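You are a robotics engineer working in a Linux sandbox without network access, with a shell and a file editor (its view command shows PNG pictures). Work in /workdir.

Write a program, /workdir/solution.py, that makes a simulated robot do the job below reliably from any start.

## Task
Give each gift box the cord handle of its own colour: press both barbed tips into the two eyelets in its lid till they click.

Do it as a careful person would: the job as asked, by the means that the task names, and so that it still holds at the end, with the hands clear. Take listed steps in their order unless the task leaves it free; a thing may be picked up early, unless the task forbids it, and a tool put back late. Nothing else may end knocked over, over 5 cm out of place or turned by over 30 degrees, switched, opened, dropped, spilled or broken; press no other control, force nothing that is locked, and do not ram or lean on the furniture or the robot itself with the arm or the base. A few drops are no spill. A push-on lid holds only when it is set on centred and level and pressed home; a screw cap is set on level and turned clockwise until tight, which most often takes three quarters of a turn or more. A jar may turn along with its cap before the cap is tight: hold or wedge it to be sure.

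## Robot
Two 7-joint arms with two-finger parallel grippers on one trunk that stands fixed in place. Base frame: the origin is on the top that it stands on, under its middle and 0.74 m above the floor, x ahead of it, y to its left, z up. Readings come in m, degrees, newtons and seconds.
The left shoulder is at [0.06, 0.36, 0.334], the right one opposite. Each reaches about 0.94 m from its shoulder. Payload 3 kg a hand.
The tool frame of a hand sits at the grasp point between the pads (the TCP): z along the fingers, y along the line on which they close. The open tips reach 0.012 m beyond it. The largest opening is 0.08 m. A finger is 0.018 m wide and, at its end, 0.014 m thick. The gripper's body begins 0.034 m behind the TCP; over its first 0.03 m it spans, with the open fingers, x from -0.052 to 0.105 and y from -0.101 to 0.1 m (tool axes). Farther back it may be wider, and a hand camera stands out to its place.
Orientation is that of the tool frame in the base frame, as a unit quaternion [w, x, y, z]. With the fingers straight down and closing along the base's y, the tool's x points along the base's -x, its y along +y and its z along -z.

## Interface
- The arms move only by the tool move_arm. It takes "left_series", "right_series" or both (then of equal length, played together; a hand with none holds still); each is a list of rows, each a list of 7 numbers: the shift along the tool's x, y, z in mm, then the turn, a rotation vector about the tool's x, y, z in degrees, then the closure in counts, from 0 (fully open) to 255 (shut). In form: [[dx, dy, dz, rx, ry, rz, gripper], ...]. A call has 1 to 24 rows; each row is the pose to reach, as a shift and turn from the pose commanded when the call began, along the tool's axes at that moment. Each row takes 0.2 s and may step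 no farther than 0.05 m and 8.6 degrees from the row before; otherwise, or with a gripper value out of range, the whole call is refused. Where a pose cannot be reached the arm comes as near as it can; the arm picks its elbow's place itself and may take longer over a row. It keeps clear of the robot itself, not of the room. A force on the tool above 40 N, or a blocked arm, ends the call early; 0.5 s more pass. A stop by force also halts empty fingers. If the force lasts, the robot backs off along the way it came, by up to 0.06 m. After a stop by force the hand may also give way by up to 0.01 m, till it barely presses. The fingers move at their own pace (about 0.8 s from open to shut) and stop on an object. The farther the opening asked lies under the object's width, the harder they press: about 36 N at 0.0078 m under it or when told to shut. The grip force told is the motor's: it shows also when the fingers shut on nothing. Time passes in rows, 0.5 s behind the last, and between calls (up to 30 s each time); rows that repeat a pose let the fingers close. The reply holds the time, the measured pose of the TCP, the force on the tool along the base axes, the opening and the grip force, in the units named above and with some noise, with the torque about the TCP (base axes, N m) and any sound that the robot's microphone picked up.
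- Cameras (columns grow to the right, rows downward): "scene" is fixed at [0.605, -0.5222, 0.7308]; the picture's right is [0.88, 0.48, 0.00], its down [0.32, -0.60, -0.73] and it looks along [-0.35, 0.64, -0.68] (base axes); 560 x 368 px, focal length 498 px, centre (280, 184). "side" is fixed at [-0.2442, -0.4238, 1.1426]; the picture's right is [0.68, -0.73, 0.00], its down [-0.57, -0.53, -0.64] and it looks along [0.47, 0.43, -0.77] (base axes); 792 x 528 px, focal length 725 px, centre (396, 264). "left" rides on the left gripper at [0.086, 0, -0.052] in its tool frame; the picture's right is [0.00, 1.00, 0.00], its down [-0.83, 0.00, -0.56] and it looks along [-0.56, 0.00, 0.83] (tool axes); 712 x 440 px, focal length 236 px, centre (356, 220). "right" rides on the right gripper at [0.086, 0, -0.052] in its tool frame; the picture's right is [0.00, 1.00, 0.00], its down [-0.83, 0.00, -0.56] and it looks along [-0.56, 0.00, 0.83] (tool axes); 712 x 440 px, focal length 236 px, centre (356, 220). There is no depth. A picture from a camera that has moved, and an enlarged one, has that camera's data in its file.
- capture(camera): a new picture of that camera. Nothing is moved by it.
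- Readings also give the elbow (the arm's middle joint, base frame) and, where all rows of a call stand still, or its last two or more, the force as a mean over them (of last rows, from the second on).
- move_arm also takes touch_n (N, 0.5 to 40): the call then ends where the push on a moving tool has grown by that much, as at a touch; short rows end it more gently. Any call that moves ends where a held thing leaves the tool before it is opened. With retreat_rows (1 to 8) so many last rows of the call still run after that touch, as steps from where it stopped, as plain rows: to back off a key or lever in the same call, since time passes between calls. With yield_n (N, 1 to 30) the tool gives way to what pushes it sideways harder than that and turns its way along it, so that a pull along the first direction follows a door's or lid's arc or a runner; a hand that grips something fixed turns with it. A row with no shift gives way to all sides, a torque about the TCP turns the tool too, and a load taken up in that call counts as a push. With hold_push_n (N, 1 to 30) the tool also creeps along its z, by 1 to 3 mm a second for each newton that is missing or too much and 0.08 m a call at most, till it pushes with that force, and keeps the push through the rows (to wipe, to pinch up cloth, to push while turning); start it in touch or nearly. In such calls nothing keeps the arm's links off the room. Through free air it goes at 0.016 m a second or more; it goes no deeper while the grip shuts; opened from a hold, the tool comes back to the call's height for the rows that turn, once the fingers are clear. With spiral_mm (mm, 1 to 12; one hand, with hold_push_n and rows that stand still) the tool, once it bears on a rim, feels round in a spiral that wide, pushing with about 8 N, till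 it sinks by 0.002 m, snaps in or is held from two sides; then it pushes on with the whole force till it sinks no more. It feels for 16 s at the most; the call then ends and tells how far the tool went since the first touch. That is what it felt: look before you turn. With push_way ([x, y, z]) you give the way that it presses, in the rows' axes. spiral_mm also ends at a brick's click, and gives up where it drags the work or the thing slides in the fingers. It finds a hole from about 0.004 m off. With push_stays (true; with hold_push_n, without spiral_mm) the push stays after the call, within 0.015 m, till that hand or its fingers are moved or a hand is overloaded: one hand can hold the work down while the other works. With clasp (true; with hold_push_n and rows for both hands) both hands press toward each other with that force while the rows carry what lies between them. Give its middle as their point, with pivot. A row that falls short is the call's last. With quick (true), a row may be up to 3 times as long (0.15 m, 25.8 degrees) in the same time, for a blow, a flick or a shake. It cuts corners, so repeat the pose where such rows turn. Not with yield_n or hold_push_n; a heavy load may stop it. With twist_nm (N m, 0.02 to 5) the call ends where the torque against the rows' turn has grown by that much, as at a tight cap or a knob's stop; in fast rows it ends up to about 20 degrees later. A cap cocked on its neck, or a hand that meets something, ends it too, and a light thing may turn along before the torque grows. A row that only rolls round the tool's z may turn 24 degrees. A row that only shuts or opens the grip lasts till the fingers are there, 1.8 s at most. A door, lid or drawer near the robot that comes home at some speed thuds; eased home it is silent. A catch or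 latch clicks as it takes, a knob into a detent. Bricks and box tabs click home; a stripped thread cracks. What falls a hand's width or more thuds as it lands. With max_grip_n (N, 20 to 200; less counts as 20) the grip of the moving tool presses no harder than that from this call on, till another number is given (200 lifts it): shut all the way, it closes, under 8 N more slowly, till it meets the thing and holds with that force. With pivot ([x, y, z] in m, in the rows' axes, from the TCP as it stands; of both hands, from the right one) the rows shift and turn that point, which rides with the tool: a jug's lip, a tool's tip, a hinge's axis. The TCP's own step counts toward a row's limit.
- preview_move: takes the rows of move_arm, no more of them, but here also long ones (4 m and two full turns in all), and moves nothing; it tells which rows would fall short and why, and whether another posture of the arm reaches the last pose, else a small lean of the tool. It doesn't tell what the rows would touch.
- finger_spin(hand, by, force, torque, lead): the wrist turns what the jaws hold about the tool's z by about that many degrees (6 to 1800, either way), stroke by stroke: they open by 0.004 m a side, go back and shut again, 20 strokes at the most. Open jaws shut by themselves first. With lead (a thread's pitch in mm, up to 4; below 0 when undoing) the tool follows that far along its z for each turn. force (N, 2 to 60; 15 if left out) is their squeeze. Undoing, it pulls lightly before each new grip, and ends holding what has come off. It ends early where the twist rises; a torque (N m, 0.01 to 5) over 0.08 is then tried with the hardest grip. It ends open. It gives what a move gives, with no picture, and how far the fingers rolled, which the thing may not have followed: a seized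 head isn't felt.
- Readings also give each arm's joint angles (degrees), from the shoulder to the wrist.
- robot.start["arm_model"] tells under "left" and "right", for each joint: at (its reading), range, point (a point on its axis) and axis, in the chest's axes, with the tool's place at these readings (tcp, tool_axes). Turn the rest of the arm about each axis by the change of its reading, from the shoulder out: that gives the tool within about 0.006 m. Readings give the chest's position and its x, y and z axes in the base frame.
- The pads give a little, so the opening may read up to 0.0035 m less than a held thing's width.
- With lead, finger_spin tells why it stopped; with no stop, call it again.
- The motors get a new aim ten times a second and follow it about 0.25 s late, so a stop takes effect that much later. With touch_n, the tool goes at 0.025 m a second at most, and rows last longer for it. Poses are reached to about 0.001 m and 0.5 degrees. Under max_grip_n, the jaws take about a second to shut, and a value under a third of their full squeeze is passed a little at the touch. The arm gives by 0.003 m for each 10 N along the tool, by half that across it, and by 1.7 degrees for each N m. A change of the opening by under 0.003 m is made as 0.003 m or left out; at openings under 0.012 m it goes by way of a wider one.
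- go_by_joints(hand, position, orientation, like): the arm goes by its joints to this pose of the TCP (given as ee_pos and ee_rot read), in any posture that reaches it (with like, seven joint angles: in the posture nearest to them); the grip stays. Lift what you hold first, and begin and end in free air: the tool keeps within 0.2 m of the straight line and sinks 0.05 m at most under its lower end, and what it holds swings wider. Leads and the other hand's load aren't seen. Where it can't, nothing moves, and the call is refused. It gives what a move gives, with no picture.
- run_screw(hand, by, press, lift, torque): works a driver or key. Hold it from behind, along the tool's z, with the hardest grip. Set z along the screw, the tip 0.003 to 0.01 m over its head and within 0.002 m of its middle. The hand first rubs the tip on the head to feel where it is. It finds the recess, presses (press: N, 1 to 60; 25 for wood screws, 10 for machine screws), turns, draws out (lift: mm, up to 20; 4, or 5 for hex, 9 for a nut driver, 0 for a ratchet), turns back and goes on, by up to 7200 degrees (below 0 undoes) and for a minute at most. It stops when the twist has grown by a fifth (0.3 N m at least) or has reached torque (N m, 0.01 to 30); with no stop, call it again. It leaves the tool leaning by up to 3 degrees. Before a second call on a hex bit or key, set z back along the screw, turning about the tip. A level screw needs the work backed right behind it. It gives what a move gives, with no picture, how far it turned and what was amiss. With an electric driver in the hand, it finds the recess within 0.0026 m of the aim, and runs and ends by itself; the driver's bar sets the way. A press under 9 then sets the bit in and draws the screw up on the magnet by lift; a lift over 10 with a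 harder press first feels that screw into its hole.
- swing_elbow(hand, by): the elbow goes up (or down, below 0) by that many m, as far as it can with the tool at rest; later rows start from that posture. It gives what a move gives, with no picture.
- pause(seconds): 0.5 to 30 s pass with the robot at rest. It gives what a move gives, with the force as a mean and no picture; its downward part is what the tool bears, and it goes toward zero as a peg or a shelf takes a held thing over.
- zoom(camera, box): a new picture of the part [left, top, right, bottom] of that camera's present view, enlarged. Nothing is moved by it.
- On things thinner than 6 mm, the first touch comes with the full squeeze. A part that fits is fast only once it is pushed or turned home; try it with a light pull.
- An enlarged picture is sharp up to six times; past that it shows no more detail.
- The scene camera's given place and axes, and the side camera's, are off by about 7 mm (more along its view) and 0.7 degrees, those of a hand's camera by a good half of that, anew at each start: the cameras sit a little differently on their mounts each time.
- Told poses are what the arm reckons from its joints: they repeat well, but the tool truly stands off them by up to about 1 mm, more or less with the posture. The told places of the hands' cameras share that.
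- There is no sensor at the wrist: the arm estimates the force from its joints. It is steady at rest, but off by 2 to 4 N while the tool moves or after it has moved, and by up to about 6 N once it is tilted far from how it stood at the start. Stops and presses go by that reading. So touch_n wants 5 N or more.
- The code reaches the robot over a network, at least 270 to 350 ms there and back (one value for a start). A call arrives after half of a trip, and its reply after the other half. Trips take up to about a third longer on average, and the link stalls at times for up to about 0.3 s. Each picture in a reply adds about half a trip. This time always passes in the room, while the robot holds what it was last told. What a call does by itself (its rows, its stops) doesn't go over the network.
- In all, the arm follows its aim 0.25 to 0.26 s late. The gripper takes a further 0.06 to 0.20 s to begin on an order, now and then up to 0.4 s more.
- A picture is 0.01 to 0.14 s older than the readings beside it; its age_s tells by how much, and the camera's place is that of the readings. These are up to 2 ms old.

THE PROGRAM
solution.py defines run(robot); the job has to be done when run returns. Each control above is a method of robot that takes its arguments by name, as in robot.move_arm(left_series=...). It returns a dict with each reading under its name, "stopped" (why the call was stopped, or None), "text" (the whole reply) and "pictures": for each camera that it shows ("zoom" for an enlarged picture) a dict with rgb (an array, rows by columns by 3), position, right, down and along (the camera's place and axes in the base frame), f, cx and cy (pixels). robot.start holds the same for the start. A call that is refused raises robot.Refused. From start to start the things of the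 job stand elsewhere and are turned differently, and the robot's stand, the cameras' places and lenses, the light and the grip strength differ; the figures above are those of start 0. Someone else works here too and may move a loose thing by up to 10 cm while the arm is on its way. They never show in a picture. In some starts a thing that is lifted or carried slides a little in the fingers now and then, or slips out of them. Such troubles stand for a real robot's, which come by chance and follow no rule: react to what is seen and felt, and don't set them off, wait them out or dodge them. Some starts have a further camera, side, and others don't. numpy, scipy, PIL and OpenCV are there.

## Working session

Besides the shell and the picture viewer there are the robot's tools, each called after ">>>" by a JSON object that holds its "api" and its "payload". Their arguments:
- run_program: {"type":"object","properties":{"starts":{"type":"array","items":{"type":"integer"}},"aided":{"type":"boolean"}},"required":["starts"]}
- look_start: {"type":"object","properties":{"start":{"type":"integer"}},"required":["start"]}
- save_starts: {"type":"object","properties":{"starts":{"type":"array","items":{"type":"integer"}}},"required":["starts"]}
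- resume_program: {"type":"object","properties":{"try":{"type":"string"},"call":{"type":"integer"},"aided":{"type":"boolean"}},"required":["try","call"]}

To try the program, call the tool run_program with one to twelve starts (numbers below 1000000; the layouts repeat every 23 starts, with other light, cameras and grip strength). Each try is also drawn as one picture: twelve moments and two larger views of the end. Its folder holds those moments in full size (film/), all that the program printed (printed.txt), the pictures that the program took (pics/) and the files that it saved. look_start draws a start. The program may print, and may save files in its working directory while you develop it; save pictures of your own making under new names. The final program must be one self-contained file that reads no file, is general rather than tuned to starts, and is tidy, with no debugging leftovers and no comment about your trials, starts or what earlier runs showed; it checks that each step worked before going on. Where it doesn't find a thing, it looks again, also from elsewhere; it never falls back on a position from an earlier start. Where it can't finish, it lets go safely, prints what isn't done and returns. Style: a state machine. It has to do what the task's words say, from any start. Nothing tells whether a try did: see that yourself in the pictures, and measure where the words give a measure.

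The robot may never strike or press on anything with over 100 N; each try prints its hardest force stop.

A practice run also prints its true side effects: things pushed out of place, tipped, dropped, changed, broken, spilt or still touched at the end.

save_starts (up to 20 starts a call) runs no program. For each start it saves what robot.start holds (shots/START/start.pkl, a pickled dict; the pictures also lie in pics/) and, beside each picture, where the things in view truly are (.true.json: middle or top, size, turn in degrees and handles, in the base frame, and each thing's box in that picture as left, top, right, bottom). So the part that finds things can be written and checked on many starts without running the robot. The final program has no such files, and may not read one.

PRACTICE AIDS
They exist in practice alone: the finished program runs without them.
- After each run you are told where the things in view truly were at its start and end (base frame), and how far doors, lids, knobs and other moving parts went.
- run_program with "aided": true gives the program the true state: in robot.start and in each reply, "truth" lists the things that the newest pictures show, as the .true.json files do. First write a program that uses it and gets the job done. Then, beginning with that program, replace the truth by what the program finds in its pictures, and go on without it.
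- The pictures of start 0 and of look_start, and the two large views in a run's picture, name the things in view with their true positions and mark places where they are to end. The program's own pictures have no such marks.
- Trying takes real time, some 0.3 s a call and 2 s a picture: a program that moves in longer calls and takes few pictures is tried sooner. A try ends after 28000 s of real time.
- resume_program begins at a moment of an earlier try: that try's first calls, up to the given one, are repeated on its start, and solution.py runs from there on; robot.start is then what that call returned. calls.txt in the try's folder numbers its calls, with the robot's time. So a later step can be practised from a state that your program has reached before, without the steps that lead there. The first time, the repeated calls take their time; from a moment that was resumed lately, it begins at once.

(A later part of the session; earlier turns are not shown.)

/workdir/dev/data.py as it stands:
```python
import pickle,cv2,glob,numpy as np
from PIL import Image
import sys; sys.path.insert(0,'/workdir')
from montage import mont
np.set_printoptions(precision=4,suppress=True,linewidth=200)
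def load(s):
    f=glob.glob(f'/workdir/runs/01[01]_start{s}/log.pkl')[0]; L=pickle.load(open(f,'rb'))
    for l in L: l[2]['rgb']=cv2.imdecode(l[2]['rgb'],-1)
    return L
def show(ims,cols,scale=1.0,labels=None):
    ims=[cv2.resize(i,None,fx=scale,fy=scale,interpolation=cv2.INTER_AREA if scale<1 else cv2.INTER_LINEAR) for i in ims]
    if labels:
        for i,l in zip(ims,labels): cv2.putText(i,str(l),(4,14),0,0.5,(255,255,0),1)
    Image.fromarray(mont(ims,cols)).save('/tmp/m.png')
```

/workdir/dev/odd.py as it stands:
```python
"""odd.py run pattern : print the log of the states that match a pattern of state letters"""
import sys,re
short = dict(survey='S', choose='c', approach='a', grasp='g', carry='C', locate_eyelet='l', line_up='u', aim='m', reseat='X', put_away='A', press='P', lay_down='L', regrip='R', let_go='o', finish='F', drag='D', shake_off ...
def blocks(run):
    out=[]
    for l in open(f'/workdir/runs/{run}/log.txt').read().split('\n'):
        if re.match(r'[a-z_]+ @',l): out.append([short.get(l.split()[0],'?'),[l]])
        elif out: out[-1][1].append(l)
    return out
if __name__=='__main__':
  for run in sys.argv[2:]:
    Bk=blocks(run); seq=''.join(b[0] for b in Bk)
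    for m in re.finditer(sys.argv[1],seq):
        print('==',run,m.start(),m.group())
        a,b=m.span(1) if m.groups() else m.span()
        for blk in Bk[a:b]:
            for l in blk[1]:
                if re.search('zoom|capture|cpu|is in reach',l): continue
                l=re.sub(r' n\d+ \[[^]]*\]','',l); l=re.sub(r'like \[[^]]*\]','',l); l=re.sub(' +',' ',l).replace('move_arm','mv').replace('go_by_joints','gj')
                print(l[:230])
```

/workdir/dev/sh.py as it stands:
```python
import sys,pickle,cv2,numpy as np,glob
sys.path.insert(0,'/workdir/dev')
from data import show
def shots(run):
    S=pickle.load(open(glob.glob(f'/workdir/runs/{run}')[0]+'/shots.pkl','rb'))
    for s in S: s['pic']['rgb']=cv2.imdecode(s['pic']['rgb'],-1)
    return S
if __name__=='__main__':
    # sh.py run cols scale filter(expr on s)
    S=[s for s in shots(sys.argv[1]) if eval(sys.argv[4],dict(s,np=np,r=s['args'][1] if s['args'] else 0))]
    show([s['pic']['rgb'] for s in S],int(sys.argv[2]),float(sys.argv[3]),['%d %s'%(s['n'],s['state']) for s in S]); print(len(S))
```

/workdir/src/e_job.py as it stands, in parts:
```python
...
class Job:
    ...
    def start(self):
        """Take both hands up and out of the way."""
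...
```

```bash
cd /workdir; python dev/odd.py 'S(cao)' 027_start118 027_start123 027_start126 | cut -c1-175 | grep -v "^let_go" | head -120
```

```text
== 027_start118 49 Scao
choose @401.9 #212
 plan left hue -33 cost 11.1 first [ 0.404 -0.102 0.34 311.853 14. ] last [ 0.404 -0.102 0.015 311.853 14. ] about 
approach @401.9 #212
 #213 410.1 gj l -> [ 0.4036 -0.1018 0.34 ] F [1.2 2.5 2.1] w 0.0277 q [ 48. -2. 6. 124. -2. 44. 6.]
 #215 412.8 mv l -> [ 0.4039 -0.1026 0.1245] F [1.1 1.7 3.4] w 0.0277 q [ 48. 20. 4. 131. -10. 15. 13.]
 tip [ 0.3984 -0.0837 0.0063] -> along 1.5 side 0.1 turn -5 s0.97
 #218 415.4 mv l -> [ 0.4029 -0.1002 0.0501] F [1.7 0.4 2.2] w 0.0277 q [ 47. 31. 4. 129. -12. 6. 9.]
 tip [ 0.3996 -0.0819 0.0063] -> along -5.1 side 0.4 turn -5 s0.81
 #220 418.5 mv l -> [ 0.4041 -0.1066 0.026 ] F [-0.1 -1.8 3.9] w 0.0277 q [ 46. 35. 5. 127. -14. 3. 6.] STOPPED stopped in row 2 (left hand): the force on the tool changed by 
 #221 419.9 mv l -> [ 0.4038 -0.1056 0.0265] F [ 0.9 -2. 4.4] w 0.0277 q [ 45. 35. 6. 127. -14. 4. 5.]
 #222 422.0 mv l -> [ 0.3956 -0.0929 0.1085] F [2.4 0.5 1. ] w 0.0277 q [ 40. 21. 12. 134. -12. 12. 3.]
 #223 423.5 mv l -> [ 0.3963 -0.0935 0.2007] F [ 1.8 -0.7 -0.8] w 0.0277 q [ 35. 9. 18. 134. -4. 24. -3.]
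== 027_start118 53 Scao
choose @426.1 #225
 plan right hue -33 cost 12.1 first [ 0.402 -0.101 0.34 308.622 14. ] last [ 0.402 -0.101 0.015 308.622 14. ] about 
approach @426.1 #225
 #226 434.4 gj l -> [0.2998 0.3601 0.686 ] F [ 1.3 0.1 -0.1] w 0.0277 q [ 0. -40. -0. 100. 0. 120. 0.]
 #227 437.2 gj r -> [ 0.518 -0.3837 0.4199] F [-2.8 0.5 0.5] w 0.0281 q [ 50. -10. -59. 111. 16. 95. 31.]
 #228 441.4 gj r -> [ 0.402 -0.1014 0.3397] F [-1.7 2.3 1.2] w 0.0281 q [ 150. 50. -117. 138. 32. 69. 62.]
 #230 444.0 mv r -> [ 0.4025 -0.1009 0.1256] F [-0.5 0. 2.3] w 0.0281 q [129. 42. -79. 147. 49. 37. 61.]
 tip [ 0.3976 -0.0829 0.0063] -> along -1.5 side 0.3 turn -4 s1.04
 #233 446.8 mv r -> [ 0.4018 -0.103 0.049 ] F [-2.2 1.7 1.1] w 0.0281 q [114. 45. -60. 144. 58. 31. 61.]
 tip [ 0.399 -0.0841 0.0063] -> along -4.9 side 0.7 turn -10 s0.92
 #235 449.4 mv r -> [ 0.402 -0.1079 0.0306] F [1.1 1. 0.8] w 0.0281 q [112. 49. -58. 142. 61. 33. 68.] STOPPED stopped in row 3 (right hand): the force on the tool changed by 
 #236 450.9 mv r -> [ 0.4027 -0.1076 0.0309] F [1.1 1.1 0.8] w 0.0281 q [112. 49. -58. 142. 61. 33. 68.]
 #237 452.9 mv r -> [ 0.3957 -0.0946 0.1148] F [0. 1.4 1.4] w 0.0281 q [127. 44. -77. 145. 49. 42. 75.]
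 #238 454.4 mv r -> [ 0.3959 -0.0943 0.2002] F [0.3 1.8 1.1] w 0.0281 q [140. 45. -96. 145. 40. 53. 78.]
== 027_start118 57 Scao
choose @459.5 #241
 plan right hue -33 cost 12.7 first [ 0.403 -0.103 0.34 88.821 -14. ] last [ 0.403 -0.103 0.015 88.821 -14. ] about 
approach @459.5 #241
 #242 468.5 gj r -> [ 0.403 -0.1028 0.34 ] F [0.5 1.3 2.3] w 0.0281 q [ 37. -15. 4. 133. -10. 72. -44.]
 #244 471.2 mv r -> [ 0.4036 -0.1035 0.125 ] F [0.1 1.5 1. ] w 0.0281 q [ 35. 7. 4. 144. -18. 40. -35.]
 tip [ 0.3992 -0.0846 0.0063] -> along 4.4 side 0.6 turn 2 s1.11
 #247 473.9 mv r -> [ 0.4014 -0.0989 0.0501] F [-1.1 0. 1.6] w 0.0281 q [ 36. 19. 3. 143. -24. 30. -30.]
 tip [ 0.3969 -0.0806 0.0063] -> along 6.9 side -2.7 turn 9 s0.72
 #249 476.9 mv r -> [ 0.4028 -0.091 0.0254] F [-1.6 2. 5.6] w 0.0281 q [ 37. 23. 1. 141. -32. 25. -32.] STOPPED stopped in row 3 (right hand): the force on the tool changed by
 #250 478.4 mv r -> [ 0.4029 -0.091 0.0254] F [-1.6 2. 5.6] w 0.0281 q [ 37. 23. 1. 141. -32. 25. -32.]
 #251 480.5 mv r -> [ 0.3997 -0.0777 0.1077] F [-0.9 1.2 0.5] w 0.0281 q [ 35. 10. 7. 142. -22. 37. -40.]
 #252 482.0 mv r -> [ 0.3999 -0.078 0.2004] F [-0.6 1.3 0. ] w 0.0281 q [ 34. -2. 9. 142. -15. 49. -47.]
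== 027_start118 61 Scao
choose @485.2 #254
 plan left hue -33 cost 14.1 first [ 0.402 -0.103 0.34 85.988 -14. ] last [ 0.402 -0.103 0.015 85.988 -14. ] about 
approach @485.2 #254
 #255 493.6 gj r -> [ 0.2991 -0.3599 0.6856] F [-2. 0.7 1.3] w 0.0281 q [ 0. -40. -0. 100. 0. 120. 0.]
 #256 498.6 gj l -> [0.4234 0.0891 0.6916] F [ 1.6 -1.6 0.3] w 0.0277 q [-62. 24. 139. 90. -64. 117. -71.]
 #257 502.5 gj l -> [ 0.4026 -0.1021 0.34 ] F [1.2 0. 1.9] w 0.0277 q [ -34. 38. 96. 119. -37. 57. -197.]
 #259 505.1 mv l -> [ 0.4007 -0.1034 0.1248] F [ 1.6 -0.3 1.2] w 0.0277 q [ -13. 45. 63. 125. -56. 34. -187.]
 tip [ 0.3992 -0.0838 0.0063] -> along 5.4 side -1.0 turn 4 s1.08
 #262 507.8 mv l -> [ 0.4031 -0.0972 0.0496] F [1.5 0.4 2.3] w 0.0277 q [ -4. 50. 50. 123. -66. 26. -177.]
 tip [ 0.3979 -0.0786 0.0063] -> along 3.0 side -0.3 turn 1 s0.97
 #264 511.0 mv l -> [ 0.4024 -0.0968 0.0231] F [2.1 0.5 0.5] w 0.0277 q [ -1. 52. 46. 121. -70. 24. -173.] STOPPED stopped in row 2 (left hand): the force on the tool changed 
 #265 512.5 mv l -> [ 0.4023 -0.0969 0.0235] F [2.2 0.5 0.5] w 0.0277 q [ -1. 52. 46. 121. -70. 24. -173.]
 #266 514.5 mv l -> [ 0.4018 -0.082 0.1068] F [ 1.4 -0.7 -1.6] w 0.0277 q [ -13. 43. 59. 128. -58. 29. -181.]
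 #267 516.0 mv l -> [ 0.4019 -0.0819 0.1999] F [ 2.6 -0.1 0.3] w 0.0277 q [ -26. 38. 77. 130. -47. 38. -187.]
== 027_start123 48 Scao
choose @413.6 #215
 plan right hue -22 cost 7.6 first [ 0.192 0.056 0.14 345.531 -43. ] last [ 0.192 0.056 0.016 345.531 -43. ] about 
approach @413.6 #215
 #216 423.4 gj r -> [0.1924 0.0562 0.1399] F [-0.1 -1.1 0.2] w 0.0281 q [ -9. 25. 67. 142. 26. 44. 52.]
 #218 424.9 mv r -> [0.1918 0.0564 0.1257] F [-0.9 -0.2 0.1] w 0.0281 q [ -7. 28. 64. 142. 25. 42. 52.]
 tip [0.1737 0.061 0.0063] -> along -1.7 side -0.7 turn -2 s1.30
 #221 427.4 mv r -> [0.1939 0.0567 0.051 ] F [-1.2 -0.9 1. ] w 0.0281 q [ 4. 39. 52. 140. 20. 32. 51.]
 tip [0.1756 0.0619 0.0063] -> along 0.4 side 0.5 turn -1 s1.32
 #223 430.4 mv r -> [0.1934 0.056 0.0267] F [-0.2 0. 4.1] w 0.0281 q [ 6. 42. 49. 140. 20. 28. 50.] STOPPED stopped in row 2 (right hand): the force on the tool changed by as 
 #224 431.8 mv r -> [0.1933 0.056 0.0267] F [-0.1 0. 4.2] w 0.0281 q [ 6. 42. 49. 140. 20. 28. 50.]
 #225 433.9 mv r -> [0.2325 0.0432 0.0954] F [ 0.7 -1.6 0.4] w 0.0281 q [ -4. 31. 56. 140. 23. 40. 50.]
 #226 435.5 mv r -> [0.2315 0.0435 0.1999] F [ 0.5 -1.5 0. ] w 0.0281 q [-23. 10. 77. 140. 37. 58. 47.]
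== 027_start123 52 Scao
choose @438.8 #228
 plan left hue -22 cost 8.9 first [ 0.192 0.056 0.14 341.03 -28. ] last [ 0.192 0.056 0.016 341.03 -28. ] about 
approach @438.8 #228
 #229 447.7 gj r -> [ 0.2989 -0.3605 0.6854] F [ 0.4 -0.8 -0.3] w 0.0281 q [ 0. -40. -0. 100. 0. 120. 0.]
 #230 450.5 gj l -> [0.1921 0.0557 0.1402] F [1.8 0. 0.6] w 0.0279 q [ 57. -3. 2. 154. 22. 54. 23.]
 #232 451.9 mv l -> [0.1917 0.0565 0.1261] F [ 0.1 0.8 -0.3] w 0.0279 q [ 57. -1. 2. 154. 23. 51. 22.]
 tip [0.174 0.0622 0.0063] -> along -0.7 side -0.3 turn 3 s1.29
 #235 454.4 mv l -> [0.1928 0.0566 0.0504] F [-0.7 0.1 1.8] w 0.0279 q [ 56. 13. 4. 152. 29. 40. 17.]
 tip [0.1745 0.0614 0.0063] -> along -0.1 side 0.3 turn -1 s1.30
 #237 457.3 mv l -> [0.1923 0.0552 0.027 ] F [ 1.6 -1. 0.9] w 0.0279 q [ 56. 18. 5. 151. 31. 36. 15.] STOPPED stopped in row 2 (left hand): the force on the tool changed by as
 #238 458.7 mv l -> [0.1922 0.0552 0.0271] F [-0.3 0.8 2.1] w 0.0279 q [ 56. 18. 5. 151. 30. 36. 15.]
 #239 460.7 mv l -> [0.219 0.0465 0.1048] F [-0.7 1.4 -1.5] w 0.0279 q [ 54. 6. 2. 150. 23. 49. 21.]
 #240 462.1 mv l -> [0.2192 0.0471 0.2002] F [-1.1 0.5 -1.8] w 0.0279 q [ 53. -9. 2. 148. 19. 64. 26.]
== 027_start126 58 Scao
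choose @469.1 #257
 plan left hue -76 cost 6.6 first [ 0.305 0.161 0.14 10.455 -36. ] last [ 0.305 0.161 0.016 10.455 -36. ] about 
approach @469.1 #257
 #258 475.9 gj r -> [ 0.2991 -0.3601 0.6853] F [-0.6 0.1 -1. ] w 0.0277 q [ -0. -40. 0. 100. 0. 120. -0.]
 #259 478.4 gj l -> [0.3044 0.1611 0.1398] F [ 2.1 -0.1 1.1] w 0.0279 q [ 25. -1. 3. 152. 25. 61. 20.]
 #261 479.7 mv l -> [0.3051 0.161 0.1263] F [-0.2 -0.4 0.8] w 0.0279 q [ 25. 1. 4. 152. 26. 59. 19.]
 tip [0.2862 0.1574 0.0063] -> along -1.6 side -1.2 turn 2 s1.31
 #264 482.1 mv l -> [0.3051 0.161 0.1261] F [-0.3 -0.4 0.9] w 0.0279 q [ 25. 1. 4. 152. 26. 59. 19.]
 #265 483.5 mv l -> [0.305 0.1608 0.2002] F [ 0.9 -1.5 -0.7] w 0.0279 q [ 24. -10. 3. 151. 23. 71. 24.]
```

```bash
cd /workdir; python dev/odd.py '^.{0,4}(ScagCo)' 027_start118 | cut -c1-260; python dev/sh.py 027_start118 4 0.48 "28<n<50 or 213<n<221 or 243<n<249"
```

```text
== 027_start118 0 ???ScagCo
survey @42.1 #27
 #28 45.3 gj l -> [ 0.3632 -0.0008 0.4222] F [2.4 1.1 0.5] w 0.0281 q [ 42. -7. 1. 112. 14. 90. 42.]
 boxes -90 [0.4398 0.2292] 69.7 [0 0] m0; -33 [0.4161 0.0384] 60.4 [0 0] m0; 140 [ 0.4261 -0.1952] 86.5 [0 0] m0
 tips -90 [0.272 0.089 0.006] 19 s1.22 c0; -90 [0.291 0.031 0.006] 16 s1.21 c0; -33 [ 0.285 -0.106 0.006] -15 s1.10 c0; -33 [ 0.268 -0.164 0.006] -17 s1.07 c0; 140 [0.268 0.195 0.006] -8 s1.12 c0; 140 [0.259 0.135 0.006] -10 s1.11
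choose @45.3 #29
 plan left hue -33 cost 2.3 first [ 0.266 -0.101 0.34 164.606 -43. ] last [ 0.266 -0.101 0.016 164.606 -43. ] about 
approach @45.3 #29
 #30 69.5 gj l -> [ 0.2658 -0.101 0.34 ] F [3.5 1.5 1.1] w 0.0281 q [ 67. -15. 6. 142. -56. 42. -83.]
 #32 72.2 mv l -> [ 0.2669 -0.101 0.1254] F [2.4 1.8 0.8] w 0.0281 q [ 67. 13. 4. 140. -91. 35. -42.]
 tip [ 0.2848 -0.1059 0.0063] -> along -1.7 side 0.6 turn -3 s1.27
 #35 75.0 mv l -> [ 0.2651 -0.0996 0.0514] F [2.2 0.9 1.9] w 0.0281 q [ 66. 24. 4. 136. -105. 35. -30.]
 tip [ 0.283 -0.1057 0.0063] -> along -0.2 side -0.3 turn 2 s1.28
 #37 77.9 mv l -> [ 0.2648 -0.0992 0.0157] F [1.2 0.3 1.9] w 0.0281 q [ 67. 31. 4. 133. -106. 38. -25.]
grasp @77.9 #37
 #38 79.9 mv l -> [ 0.2649 -0.0991 0.0157] F [1.3 0.1 2.1] w 0.0112 q [ 67. 31. 4. 133. -107. 38. -25.]
 #39 80.9 mv l -> [ 0.2651 -0.0995 0.0501] F [ 2.5 1.2 -0.5] w 0.0112 q [ 66. 25. 5. 135. -103. 37. -30.]
 hold [16.2194 0. 28.1617] 43.3 -> [16.4846 -1.095 28.4858] 43.3 y0.0
carry @80.9 #40
 #41 86.5 mv l -> [ 0.2661 -0.0983 0.3386] F [1.5 1.3 0.3] w 0.0000 q [ 69. -16. 4. 142. -57. 41. -83.] STOPPED stopped in row 9 (left hand): the held thing left the tool; the commanded pose is now the measured one <heard: thud, t
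 plan left hue -33 cost 2.3 first [ 0.266 -0.101 0.34 164.606 -43. ] last [ 0.266 -0.101 0.016 164.606 -43. ] about 
let_go @86.5 #41
 #42 88.3 mv l -> [ 0.2661 -0.0983 0.3386] F [ 1. 1.2 -0.2] w 0.0281 q [ 69. -16. 4. 142. -57. 41. -83.]
13
```

View /tmp/m.png

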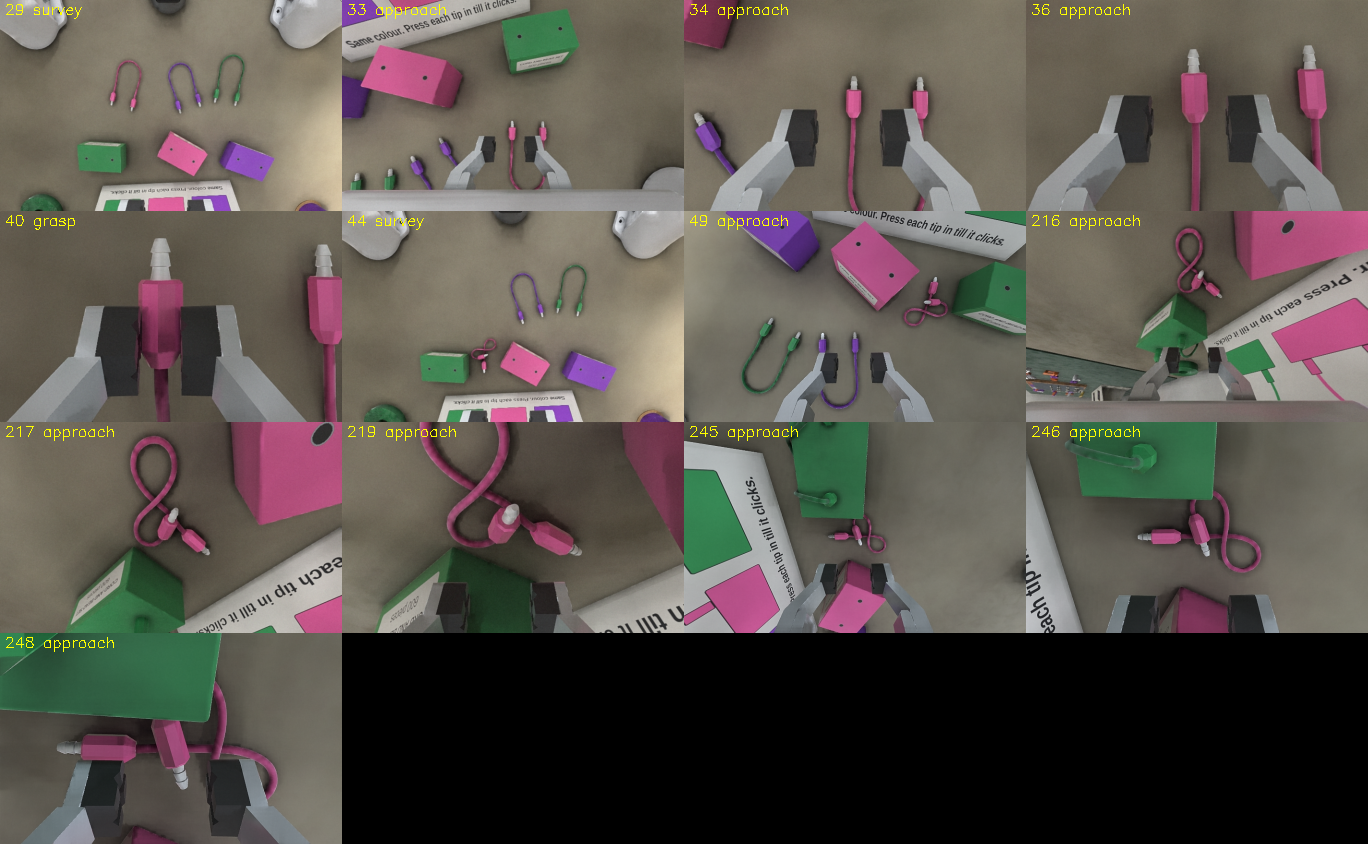

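```bash
cd /workdir; python dev/sh.py 027_start123 4 0.48 "208<n<224 or 233<n<256"; python dev/odd.py 'ScaoScao(ScaScag)' 027_start123 | cut -c1-220
```

```text
12
== 027_start123 48 ScaoScaoScaScag
survey @462.1 #240
 #241 464.3 gj l -> [0.3631 0.0004 0.4218] F [-0.6 -0.5 -1.3] w 0.0279 q [ 45. -7. -1. 112. 14. 90. 42.]
 boxes -79 [0.3504 0.2506] 84.6 [0 0] m0; -22 [0.3445 0.086 ] 90.5 [1 0] m3; 130 [ 0.3267 -0.0546] 94.1 [1 1] m3
 tips -79 [ 0.212 -0.021 0.006] 9 s1.23 c0; -79 [0.201 0.041 0.006] 13 s1.19 c0; -22 [0.207 0.045 0.006] -36 s0.87 c0
choose @464.3 #242
 plan right hue -22 cost 11.3 first [ 0.192 0.056 0.14 156.575 -14. ] last [ 0.192 0.056 0.015 156.575 -14. ] about 
approach @464.3 #242
 #243 473.3 gj l -> [0.3003 0.3608 0.6858] F [ 1. -0.7 1.8] w 0.0279 q [ 0. -40. -0. 100. 0. 120. -0.]
 #244 476.5 gj r -> [0.1914 0.0565 0.14 ] F [0.6 0.3 0.1] w 0.0281 q [ 65. 3. 10. 147. -27. 34. -59.]
 #246 477.9 mv r -> [0.1928 0.0564 0.1252] F [0.6 0.5 0.7] w 0.0281 q [ 64. 6. 10. 147. -28. 33. -58.]
 tip [0.2074 0.0452 0.0063] -> not found
survey @477.9 #248
 #249 482.6 gj r -> [ 0.3627 -0.0007 0.4216] F [ 0.3 -0.5 0. ] w 0.0281 q [ 46. -7. -2. 112. 14. 90. 42.]
 boxes -79 [0.3513 0.2509] 84.8 [0 0] m0; -22 [0.3456 0.086 ] 90.5 [1 0] m4; 130 [ 0.3267 -0.0546] 94.1 [1 1] m3
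 tips -79 [ 0.214 -0.022 0.006] 10 s1.27 c0; -79 [0.203 0.04 0.006] 12 s1.24 c0; -22 [0.174 0.062 0.006] 161 s1.18 c0
choose @482.6 #250
 plan right hue -79 cost 9.6 first [ 0.195 -0.025 0.34 189.551 -14. ] last [ 0.195 -0.025 0.015 189.551 -14. ] about 
approach @482.6 #250
 #251 494.1 gj r -> [ 0.1947 -0.0249 0.3402] F [0.5 0.2 0.1] w 0.0281 q [ 54. -40. 18. 155. -1. 56. -120.]
 #253 496.7 mv r -> [ 0.1953 -0.0238 0.1248] F [-0.9 0.8 1.2] w 0.0281 q [ 31. -7. 38. 166. -31. 15. -91.]
 tip [ 0.2137 -0.0217 0.0063] -> along -0.4 side 1.0 turn -1 s1.31
 #256 499.3 mv r -> [ 0.1946 -0.0238 0.05 ] F [ 0.6 -0.1 0.1] w 0.0281 q [ 21. 17. 39. 155. -85. 21. -48.]
 tip [ 0.2133 -0.0212 0.0063] -> along -0.5 side 0.3 turn 1 s1.27
 #258 502.3 mv r -> [ 0.1937 -0.024 0.0141] F [ 0.2 0.4 -0.1] w 0.0281 q [ 24. 26. 35. 151. -96. 24. -40.]
grasp @502.3 #258
 #259 504.2 mv r -> [ 0.1937 -0.024 0.0141] F [0.3 0.3 0.1] w 0.0115 q [ 24. 26. 35. 151. -96. 24. -40.]
 #260 505.5 mv r -> [ 0.1942 -0.0239 0.0503] F [-0.2 -0.2 -0.4] w 0.0115 q [ 21. 16. 39. 155. -84. 21. -50.]
 hold [28.4796 0. 15.1088] 13.9 -> [28.8803 -0.8643 15.5879] 13.9 y0.4
```

View /tmp/m.png

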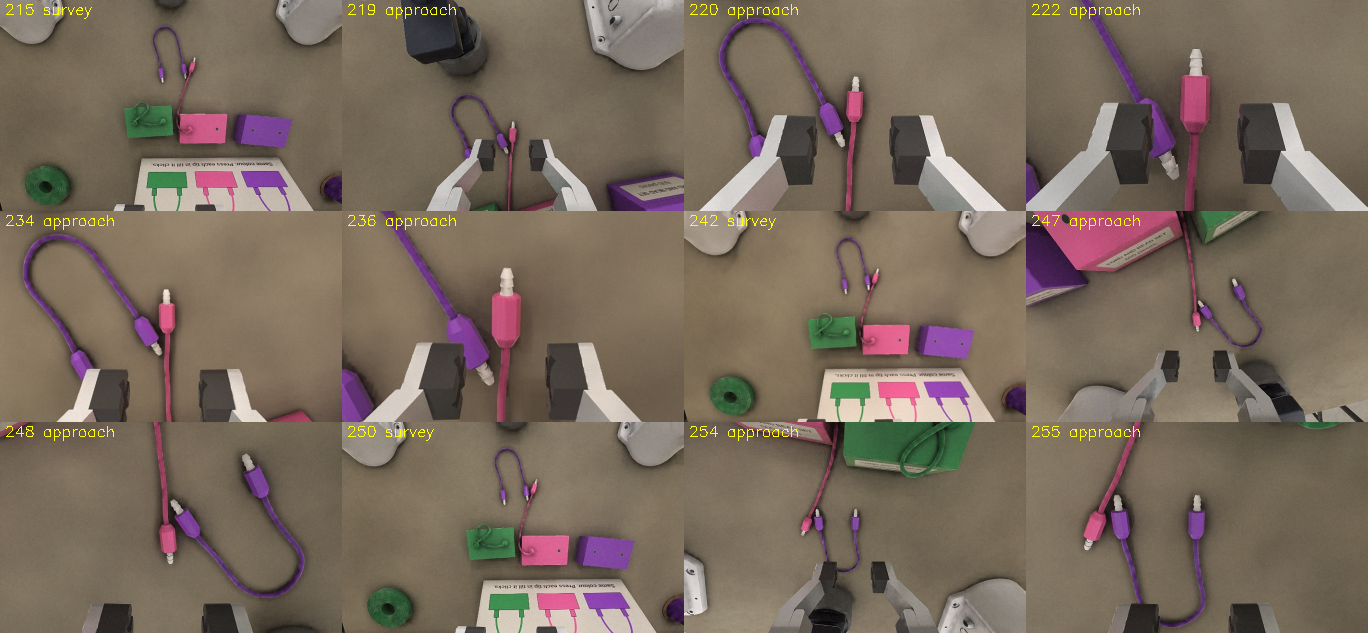

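```bash
cd /workdir; cat > dev/x9.py <<'E'
import sys,glob,re; sys.path.insert(0,'/workdir/dev')
from odd import blocks
import numpy as np
for pat in sys.argv[1:]:
  for d in sorted(glob.glob(f'/workdir/runs/{pat}*')):
    run=d.split('/')[-1]; B=blocks(run); seq=''.join(b[0] for b in B)
    for m in re.finditer('(?=(CC|ac|lC|uC|mC))',seq):
        L=B[m.start()][1]; gj=[l for l in L if 'go_by_joints' in l]; pv=[l for l in L if 'preview' in l]
        o=''
        if gj:
            if 'REFUSED' in gj[-1]: o=gj[-1][:150]
            else:
                like,q=[np.array(x.split(),float) for x in (re.findall(r'like \[([^\]]*)\]',gj[-1])[0],re.findall(r' q \[([^\]]*)\]',gj[-1])[0])]
                o='q %s off %s'%(q.astype(int),(q-like).astype(int)[[0,2,4]])
        print(run[:3],run[9:],L[0].split()[-1],m.group(1),o,'|',pv[-1].split('preview_move')[1][:110] if pv else '')
E
python dev/x9.py 023 024 027 | grep -v "023 77" | cut -c1-220
```

```text
023 23 #41 CC q [146  22 -82 118  27  49  -9] off [-1  1 -3] | 
023 34 #242 CC q [119  -6 -50 129  -7  43   3] off [-7  6  2] | 
023 78 #113 ac q [ 92  -1  -8 120 -33  80 -54] off [ 9 -9  0] |  r right hand would fall short: row 1, 2, 3 (row 1: the arm would meet the other arm; short by 0.066 m and 0.0
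023 78 #211 ac q [ 65   0  17 120 -36  74 -61] off [-16  16   0] |  l left hand would fall short: row 1, 2, 3 (row 1: the arm would meet the other arm; short by 0.057 m and 0.0 
023 79 #46 lC  | 
024 101 #29 ac q [ 77  -1   6 120 -34  79 -55] off [-6  5 -1] |  r right hand would fall short: row 1, 2, 3 (row 1: the arm would meet the other arm; short by 0.06 m and 0.0 
024 101 #227 CC q [130  20 -67 109  21  59  -5] off [-2  3 -3] | 
024 102 #41 CC q [125  10 -56 119  14  36 -10] off [-4  5 -3] | 
024 103 #256 CC q [124   5 -53 123   6  35  -3] off [-6  7 -2] | 
024 73 #209 lC  | 
024 75 #227 CC q [ 36 -27  29 150  25  37 -23] off [0 0 0] | 
024 80 #41 CC q [120  15 -52 111  16  49 -10] off [-4  5 -3] | 
024 93 #205 mC  | 
027 119 #116 ac q [ 79   2   2 122 -56  67 -64] off [-4  3  0] |  l left hand would fall short: row 1, 2, 3 (row 1: the arm would meet the other arm; short by 0.107 m and 0.0 
027 120 #239 CC     #265 go_by_joints REFUSED it found no way there; nothing moved | 
027 120 #284 CC     #310 go_by_joints REFUSED it found no way there; nothing moved | 
027 120 #328 CC q [123 -11 -41 131  -8  53  -8] off [-5  5  1] | 
027 121 #153 lC  | 
027 121 #259 CC q [103  -2 -27 126  -3  44   8] off [-19  19   1] | 
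027 121 #277 CC q [115  -2 -40 126  -4  44   8] off [-6  6  0] | 
027 121 #295 CC q [116  -2 -41 126  -4  44   8] off [-5  5  0] | 
027 121 #313 CC q [114  -2 -38 126  -4  44   8] off [-8  8  0] | 
027 121 #331 CC q [114  -2 -38 126  -4  44   8] off [-8  8  0] | 
027 121 #349 CC q [115  -2 -39 126  -4  44   8] off [-7  7  0] | 
027 121 #367 CC q [116  -2 -40 126  -4  44   8] off [-6  6  0] | 
027 121 #385 CC q [116  -2 -40 126  -4  44   8] off [-6  6  0] | 
027 123 #103 lC  | 
027 123 #176 CC q [-17  41 113 133 -52  74 106] off [-1  0  1] | 
027 125 #223 CC q [ 85   0 -13 124   0  44   2] off [-15  15   1] | 
027 125 #240 mC  | 
027 126 #224 CC q [114  -2 -42 123  -2  53  14] off [-20  19   2] | 
```

```bash
cd /workdir; sed -n '/^carry @.* #239/,/^regrip/p' runs/027_start120/log.txt | grep -v "zoom\|cpu" | sed 's/  */ /g' | cut -c1-200 | head -50
```

```text
carry @415.4 #239
 #240 420.8 move_arm l n9 [ 169.6 0.5 -234.7 0.1 0. 0.1 255. ] -> [0.1951 0.1274 0.3393] F [-1.2 2.4 1.7] w 0.0109 q [ 46. -44. 30. 155. -11. 83. -60.]
 hold [20.4356 1.83 27.0518] 36.0 -> [22.2597 1.4592 25.6685] 34.8 y0.0
 #242 427.6 go_by_joints l like [ -7. -26. 69. 129. -41. 78. 10.] -> [0.369 0.0183 0.4072] F [-2.6 3. 1.9] w 0.0109 q [ -7. -26. 70. 129. -41. 78. 10.]
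 #243 go_by_joints REFUSED it found no way there; nothing moved
 #244 430.6 go_by_joints l like [ -8. 13. 89. 131. -56. 75. 46.] -> [ 0.266 -0.0785 0.2604] F [-2. 1.6 0.5] w 0.0109 q [ -9. 11. 89. 131. -54. 73. 45.]
 #245 go_by_joints REFUSED it found no way there; nothing moved
 #246 432.5 go_by_joints l like [ -9. 32. 99. 132. -63. 73. 63.] -> [ 0.184 -0.1204 0.261 ] F [-0.5 0. -1. ] w 0.0109 q [-10. 29. 99. 133. -61. 71. 62.]
 #247 go_by_joints REFUSED it found no way there; nothing moved
 #248 434.2 go_by_joints l like [-13. 40. 108. 132. -65. 74. 71.] -> [ 0.1524 -0.1351 0.3108] F [-1.1 -0.3 -0.9] w 0.0109 q [-14. 39. 109. 132. -64. 73. 71.]
 #249 go_by_joints REFUSED it found no way there; nothing moved
 #250 435.7 go_by_joints l like [-12. 45. 109. 133. -67. 72. 76.] -> [ 0.1361 -0.1428 0.3149] F [0. 0.4 1.2] w 0.0109 q [-13. 43. 109. 133. -66. 71. 75.]
 #251 go_by_joints REFUSED it found no way there; nothing moved
 #252 go_by_joints REFUSED it found no way there; nothing moved
 #253 437.6 go_by_joints l like [-13. 46. 112. 132. -67. 72. 77.] -> [ 0.1306 -0.1454 0.3365] F [ 0.8 -0.9 0.8] w 0.0109 q [-14. 44. 112. 133. -65. 70. 76.]
 #254 438.7 go_by_joints l like [-12. 49. 112. 133. -69. 72. 79.] -> [ 0.1261 -0.1472 0.3384] F [1.1 0. 0. ] w 0.0109 q [-13. 47. 112. 133. -67. 71. 78.]
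 #255 go_by_joints REFUSED it found no way there; nothing moved
 #256 go_by_joints REFUSED it found no way there; nothing moved
 #257 440.4 go_by_joints l like [-12. 48. 111. 133. -68. 71. 79.] -> [ 0.1249 -0.1483 0.3338] F [0.3 0.3 0.8] w 0.0109 q [-14. 46. 111. 133. -66. 69. 78.]
 #258 go_by_joints REFUSED it found no way there; nothing moved
 #259 441.8 go_by_joints l like [-14. 48. 113. 133. -67. 71. 79.] -> [ 0.1245 -0.1486 0.3506] F [ 0.4 -0.3 0.8] w 0.0109 q [-15. 47. 113. 133. -66. 70. 78.]
 #260 442.9 go_by_joints l like [-13. 49. 113. 133. -68. 71. 79.] -> [ 0.123 -0.1493 0.347 ] F [1. 0.1 0.3] w 0.0109 q [-14. 47. 113. 133. -66. 70. 79.]
 #261 444.0 go_by_joints l like [-12. 51. 112. 133. -69. 72. 80.] -> [ 0.1217 -0.1491 0.3431] F [ 1.5 -1.4 0.2] w 0.0109 q [-13. 49. 112. 133. -68. 70. 80.]
 #262 go_by_joints REFUSED it found no way there; nothing moved
 #263 go_by_joints REFUSED it found no way there; nothing moved
 #264 445.8 go_by_joints l like [-12. 50. 111. 133. -69. 70. 80.] -> [ 0.1215 -0.1493 0.3376] F [-0.1 -0.7 0.5] w 0.0109 q [-14. 47. 112. 133. -67. 69. 79.]
 #265 go_by_joints REFUSED it found no way there; nothing moved
 plan left hue 137 cost 12.5 first [ 0.12 -0.15 0.32 -50. 20.177] last [ 0.297 -0.128 0.141 -50. 55.177] about 1
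carry @445.8 #265
 hold [22.2597 1.4592 25.6685] 34.8 -> [21.612 2.2119 25.1449] 32.5 y0.5
 plan left hue 137 cost 12.5 first [ 0.12 -0.15 0.32 -50. 20.177] last [ 0.297 -0.128 0.141 -50. 55.177] about 1
lay_down @445.8 #266
 #267 459.6 go_by_joints l like [-14. 8. 111. 123. -45. 101. 59.] -> [ 0.1693 -0.0572 0.3531] F [-2.1 2.6 1.8] w 0.0109 q [-11. 9. 108. 123. -45. 102. 59.]
 #268 go_by_joints REFUSED it found no way there; nothing moved
 #269 461.7 go_by_joints l like [ -0. -4. 90. 127. -37. 101. 49.] -> [ 0.196 -0.0101 0.3282] F [-3.6 2. 2. ] w 0.0109 q [ 2. -6. 88. 127. -36. 100. 48.]
 #270 463.2 go_by_joints l like [ 11. -17. 71. 131. -29. 101. 38.] -> [0.2164 0.0366 0.3486] F [-3.1 3.6 1.3] w 0.0109 q [ 11. -16. 71. 130. -30. 101. 39.]
 #271 465.1 go_by_joints l like [ 22. -22. 38. 137. -13. 99. 18.] -> [0.2638 0.1301 0.344 ] F [-2.5 2.6 1.3] w 0.0109 q [ 22. -22. 38. 137. -13. 99. 18.]
 #272 467.1 go_by_joints l like [ 24. -24. 5. 143. 1. 93. -2.] -> [0.3108 0.2224 0.32 ] F [-1. 0.8 1.7] w 0.0109 q [ 24. -24. 5. 143. 1. 93. -3.]
 #273 467.1 preview_move l every row is in reach
 #274 469.0 move_arm l n4 [-40.5 0.5 63.1 0.1 0.1 -0. 255. ] -> [0.3115 0.2233 0.2452] F [-1. 1.6 3. ] w 0.0109 q [ 23. -18. 6. 149. 1. 81. -2.]
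 #275 471.2 move_arm l n7 [-25.8 73.6 138.3 0.2 -0.1 -0. 255. ] -> [0.3024 0.3132 0.1148] F [-1.3 1.4 2.1] w 0.0109 q [ 16. -5. -0. 162. -10. 55. -7.]
 #276 473.0 move_arm l n5 [ -2.8 61.6 84.7 0.1 0.1 -0. 255. ] -> [0.295 0.3882 0.0415] F [-1. 0.2 1.2] w 0.0109 q [ 8. 9. -8. 164. -23. 38. -8.]
 #277 474.9 move_arm l n1 [-13.9 0.6 20.3 -0.4 0.2 0.1 255. ] -> [0.2965 0.3881 0.0169] F [-2.7 1.3 2. ] w 0.0109 q [ 9. 15. -8. 162. -24. 34. -6.]
 plan left hue 137 cost 11.6 first [ 0.311 0.223 0.32 330. -32.543] last [ 0.296 0.391 0.14 330. -36. ] about 
regrip @474.9 #277
```

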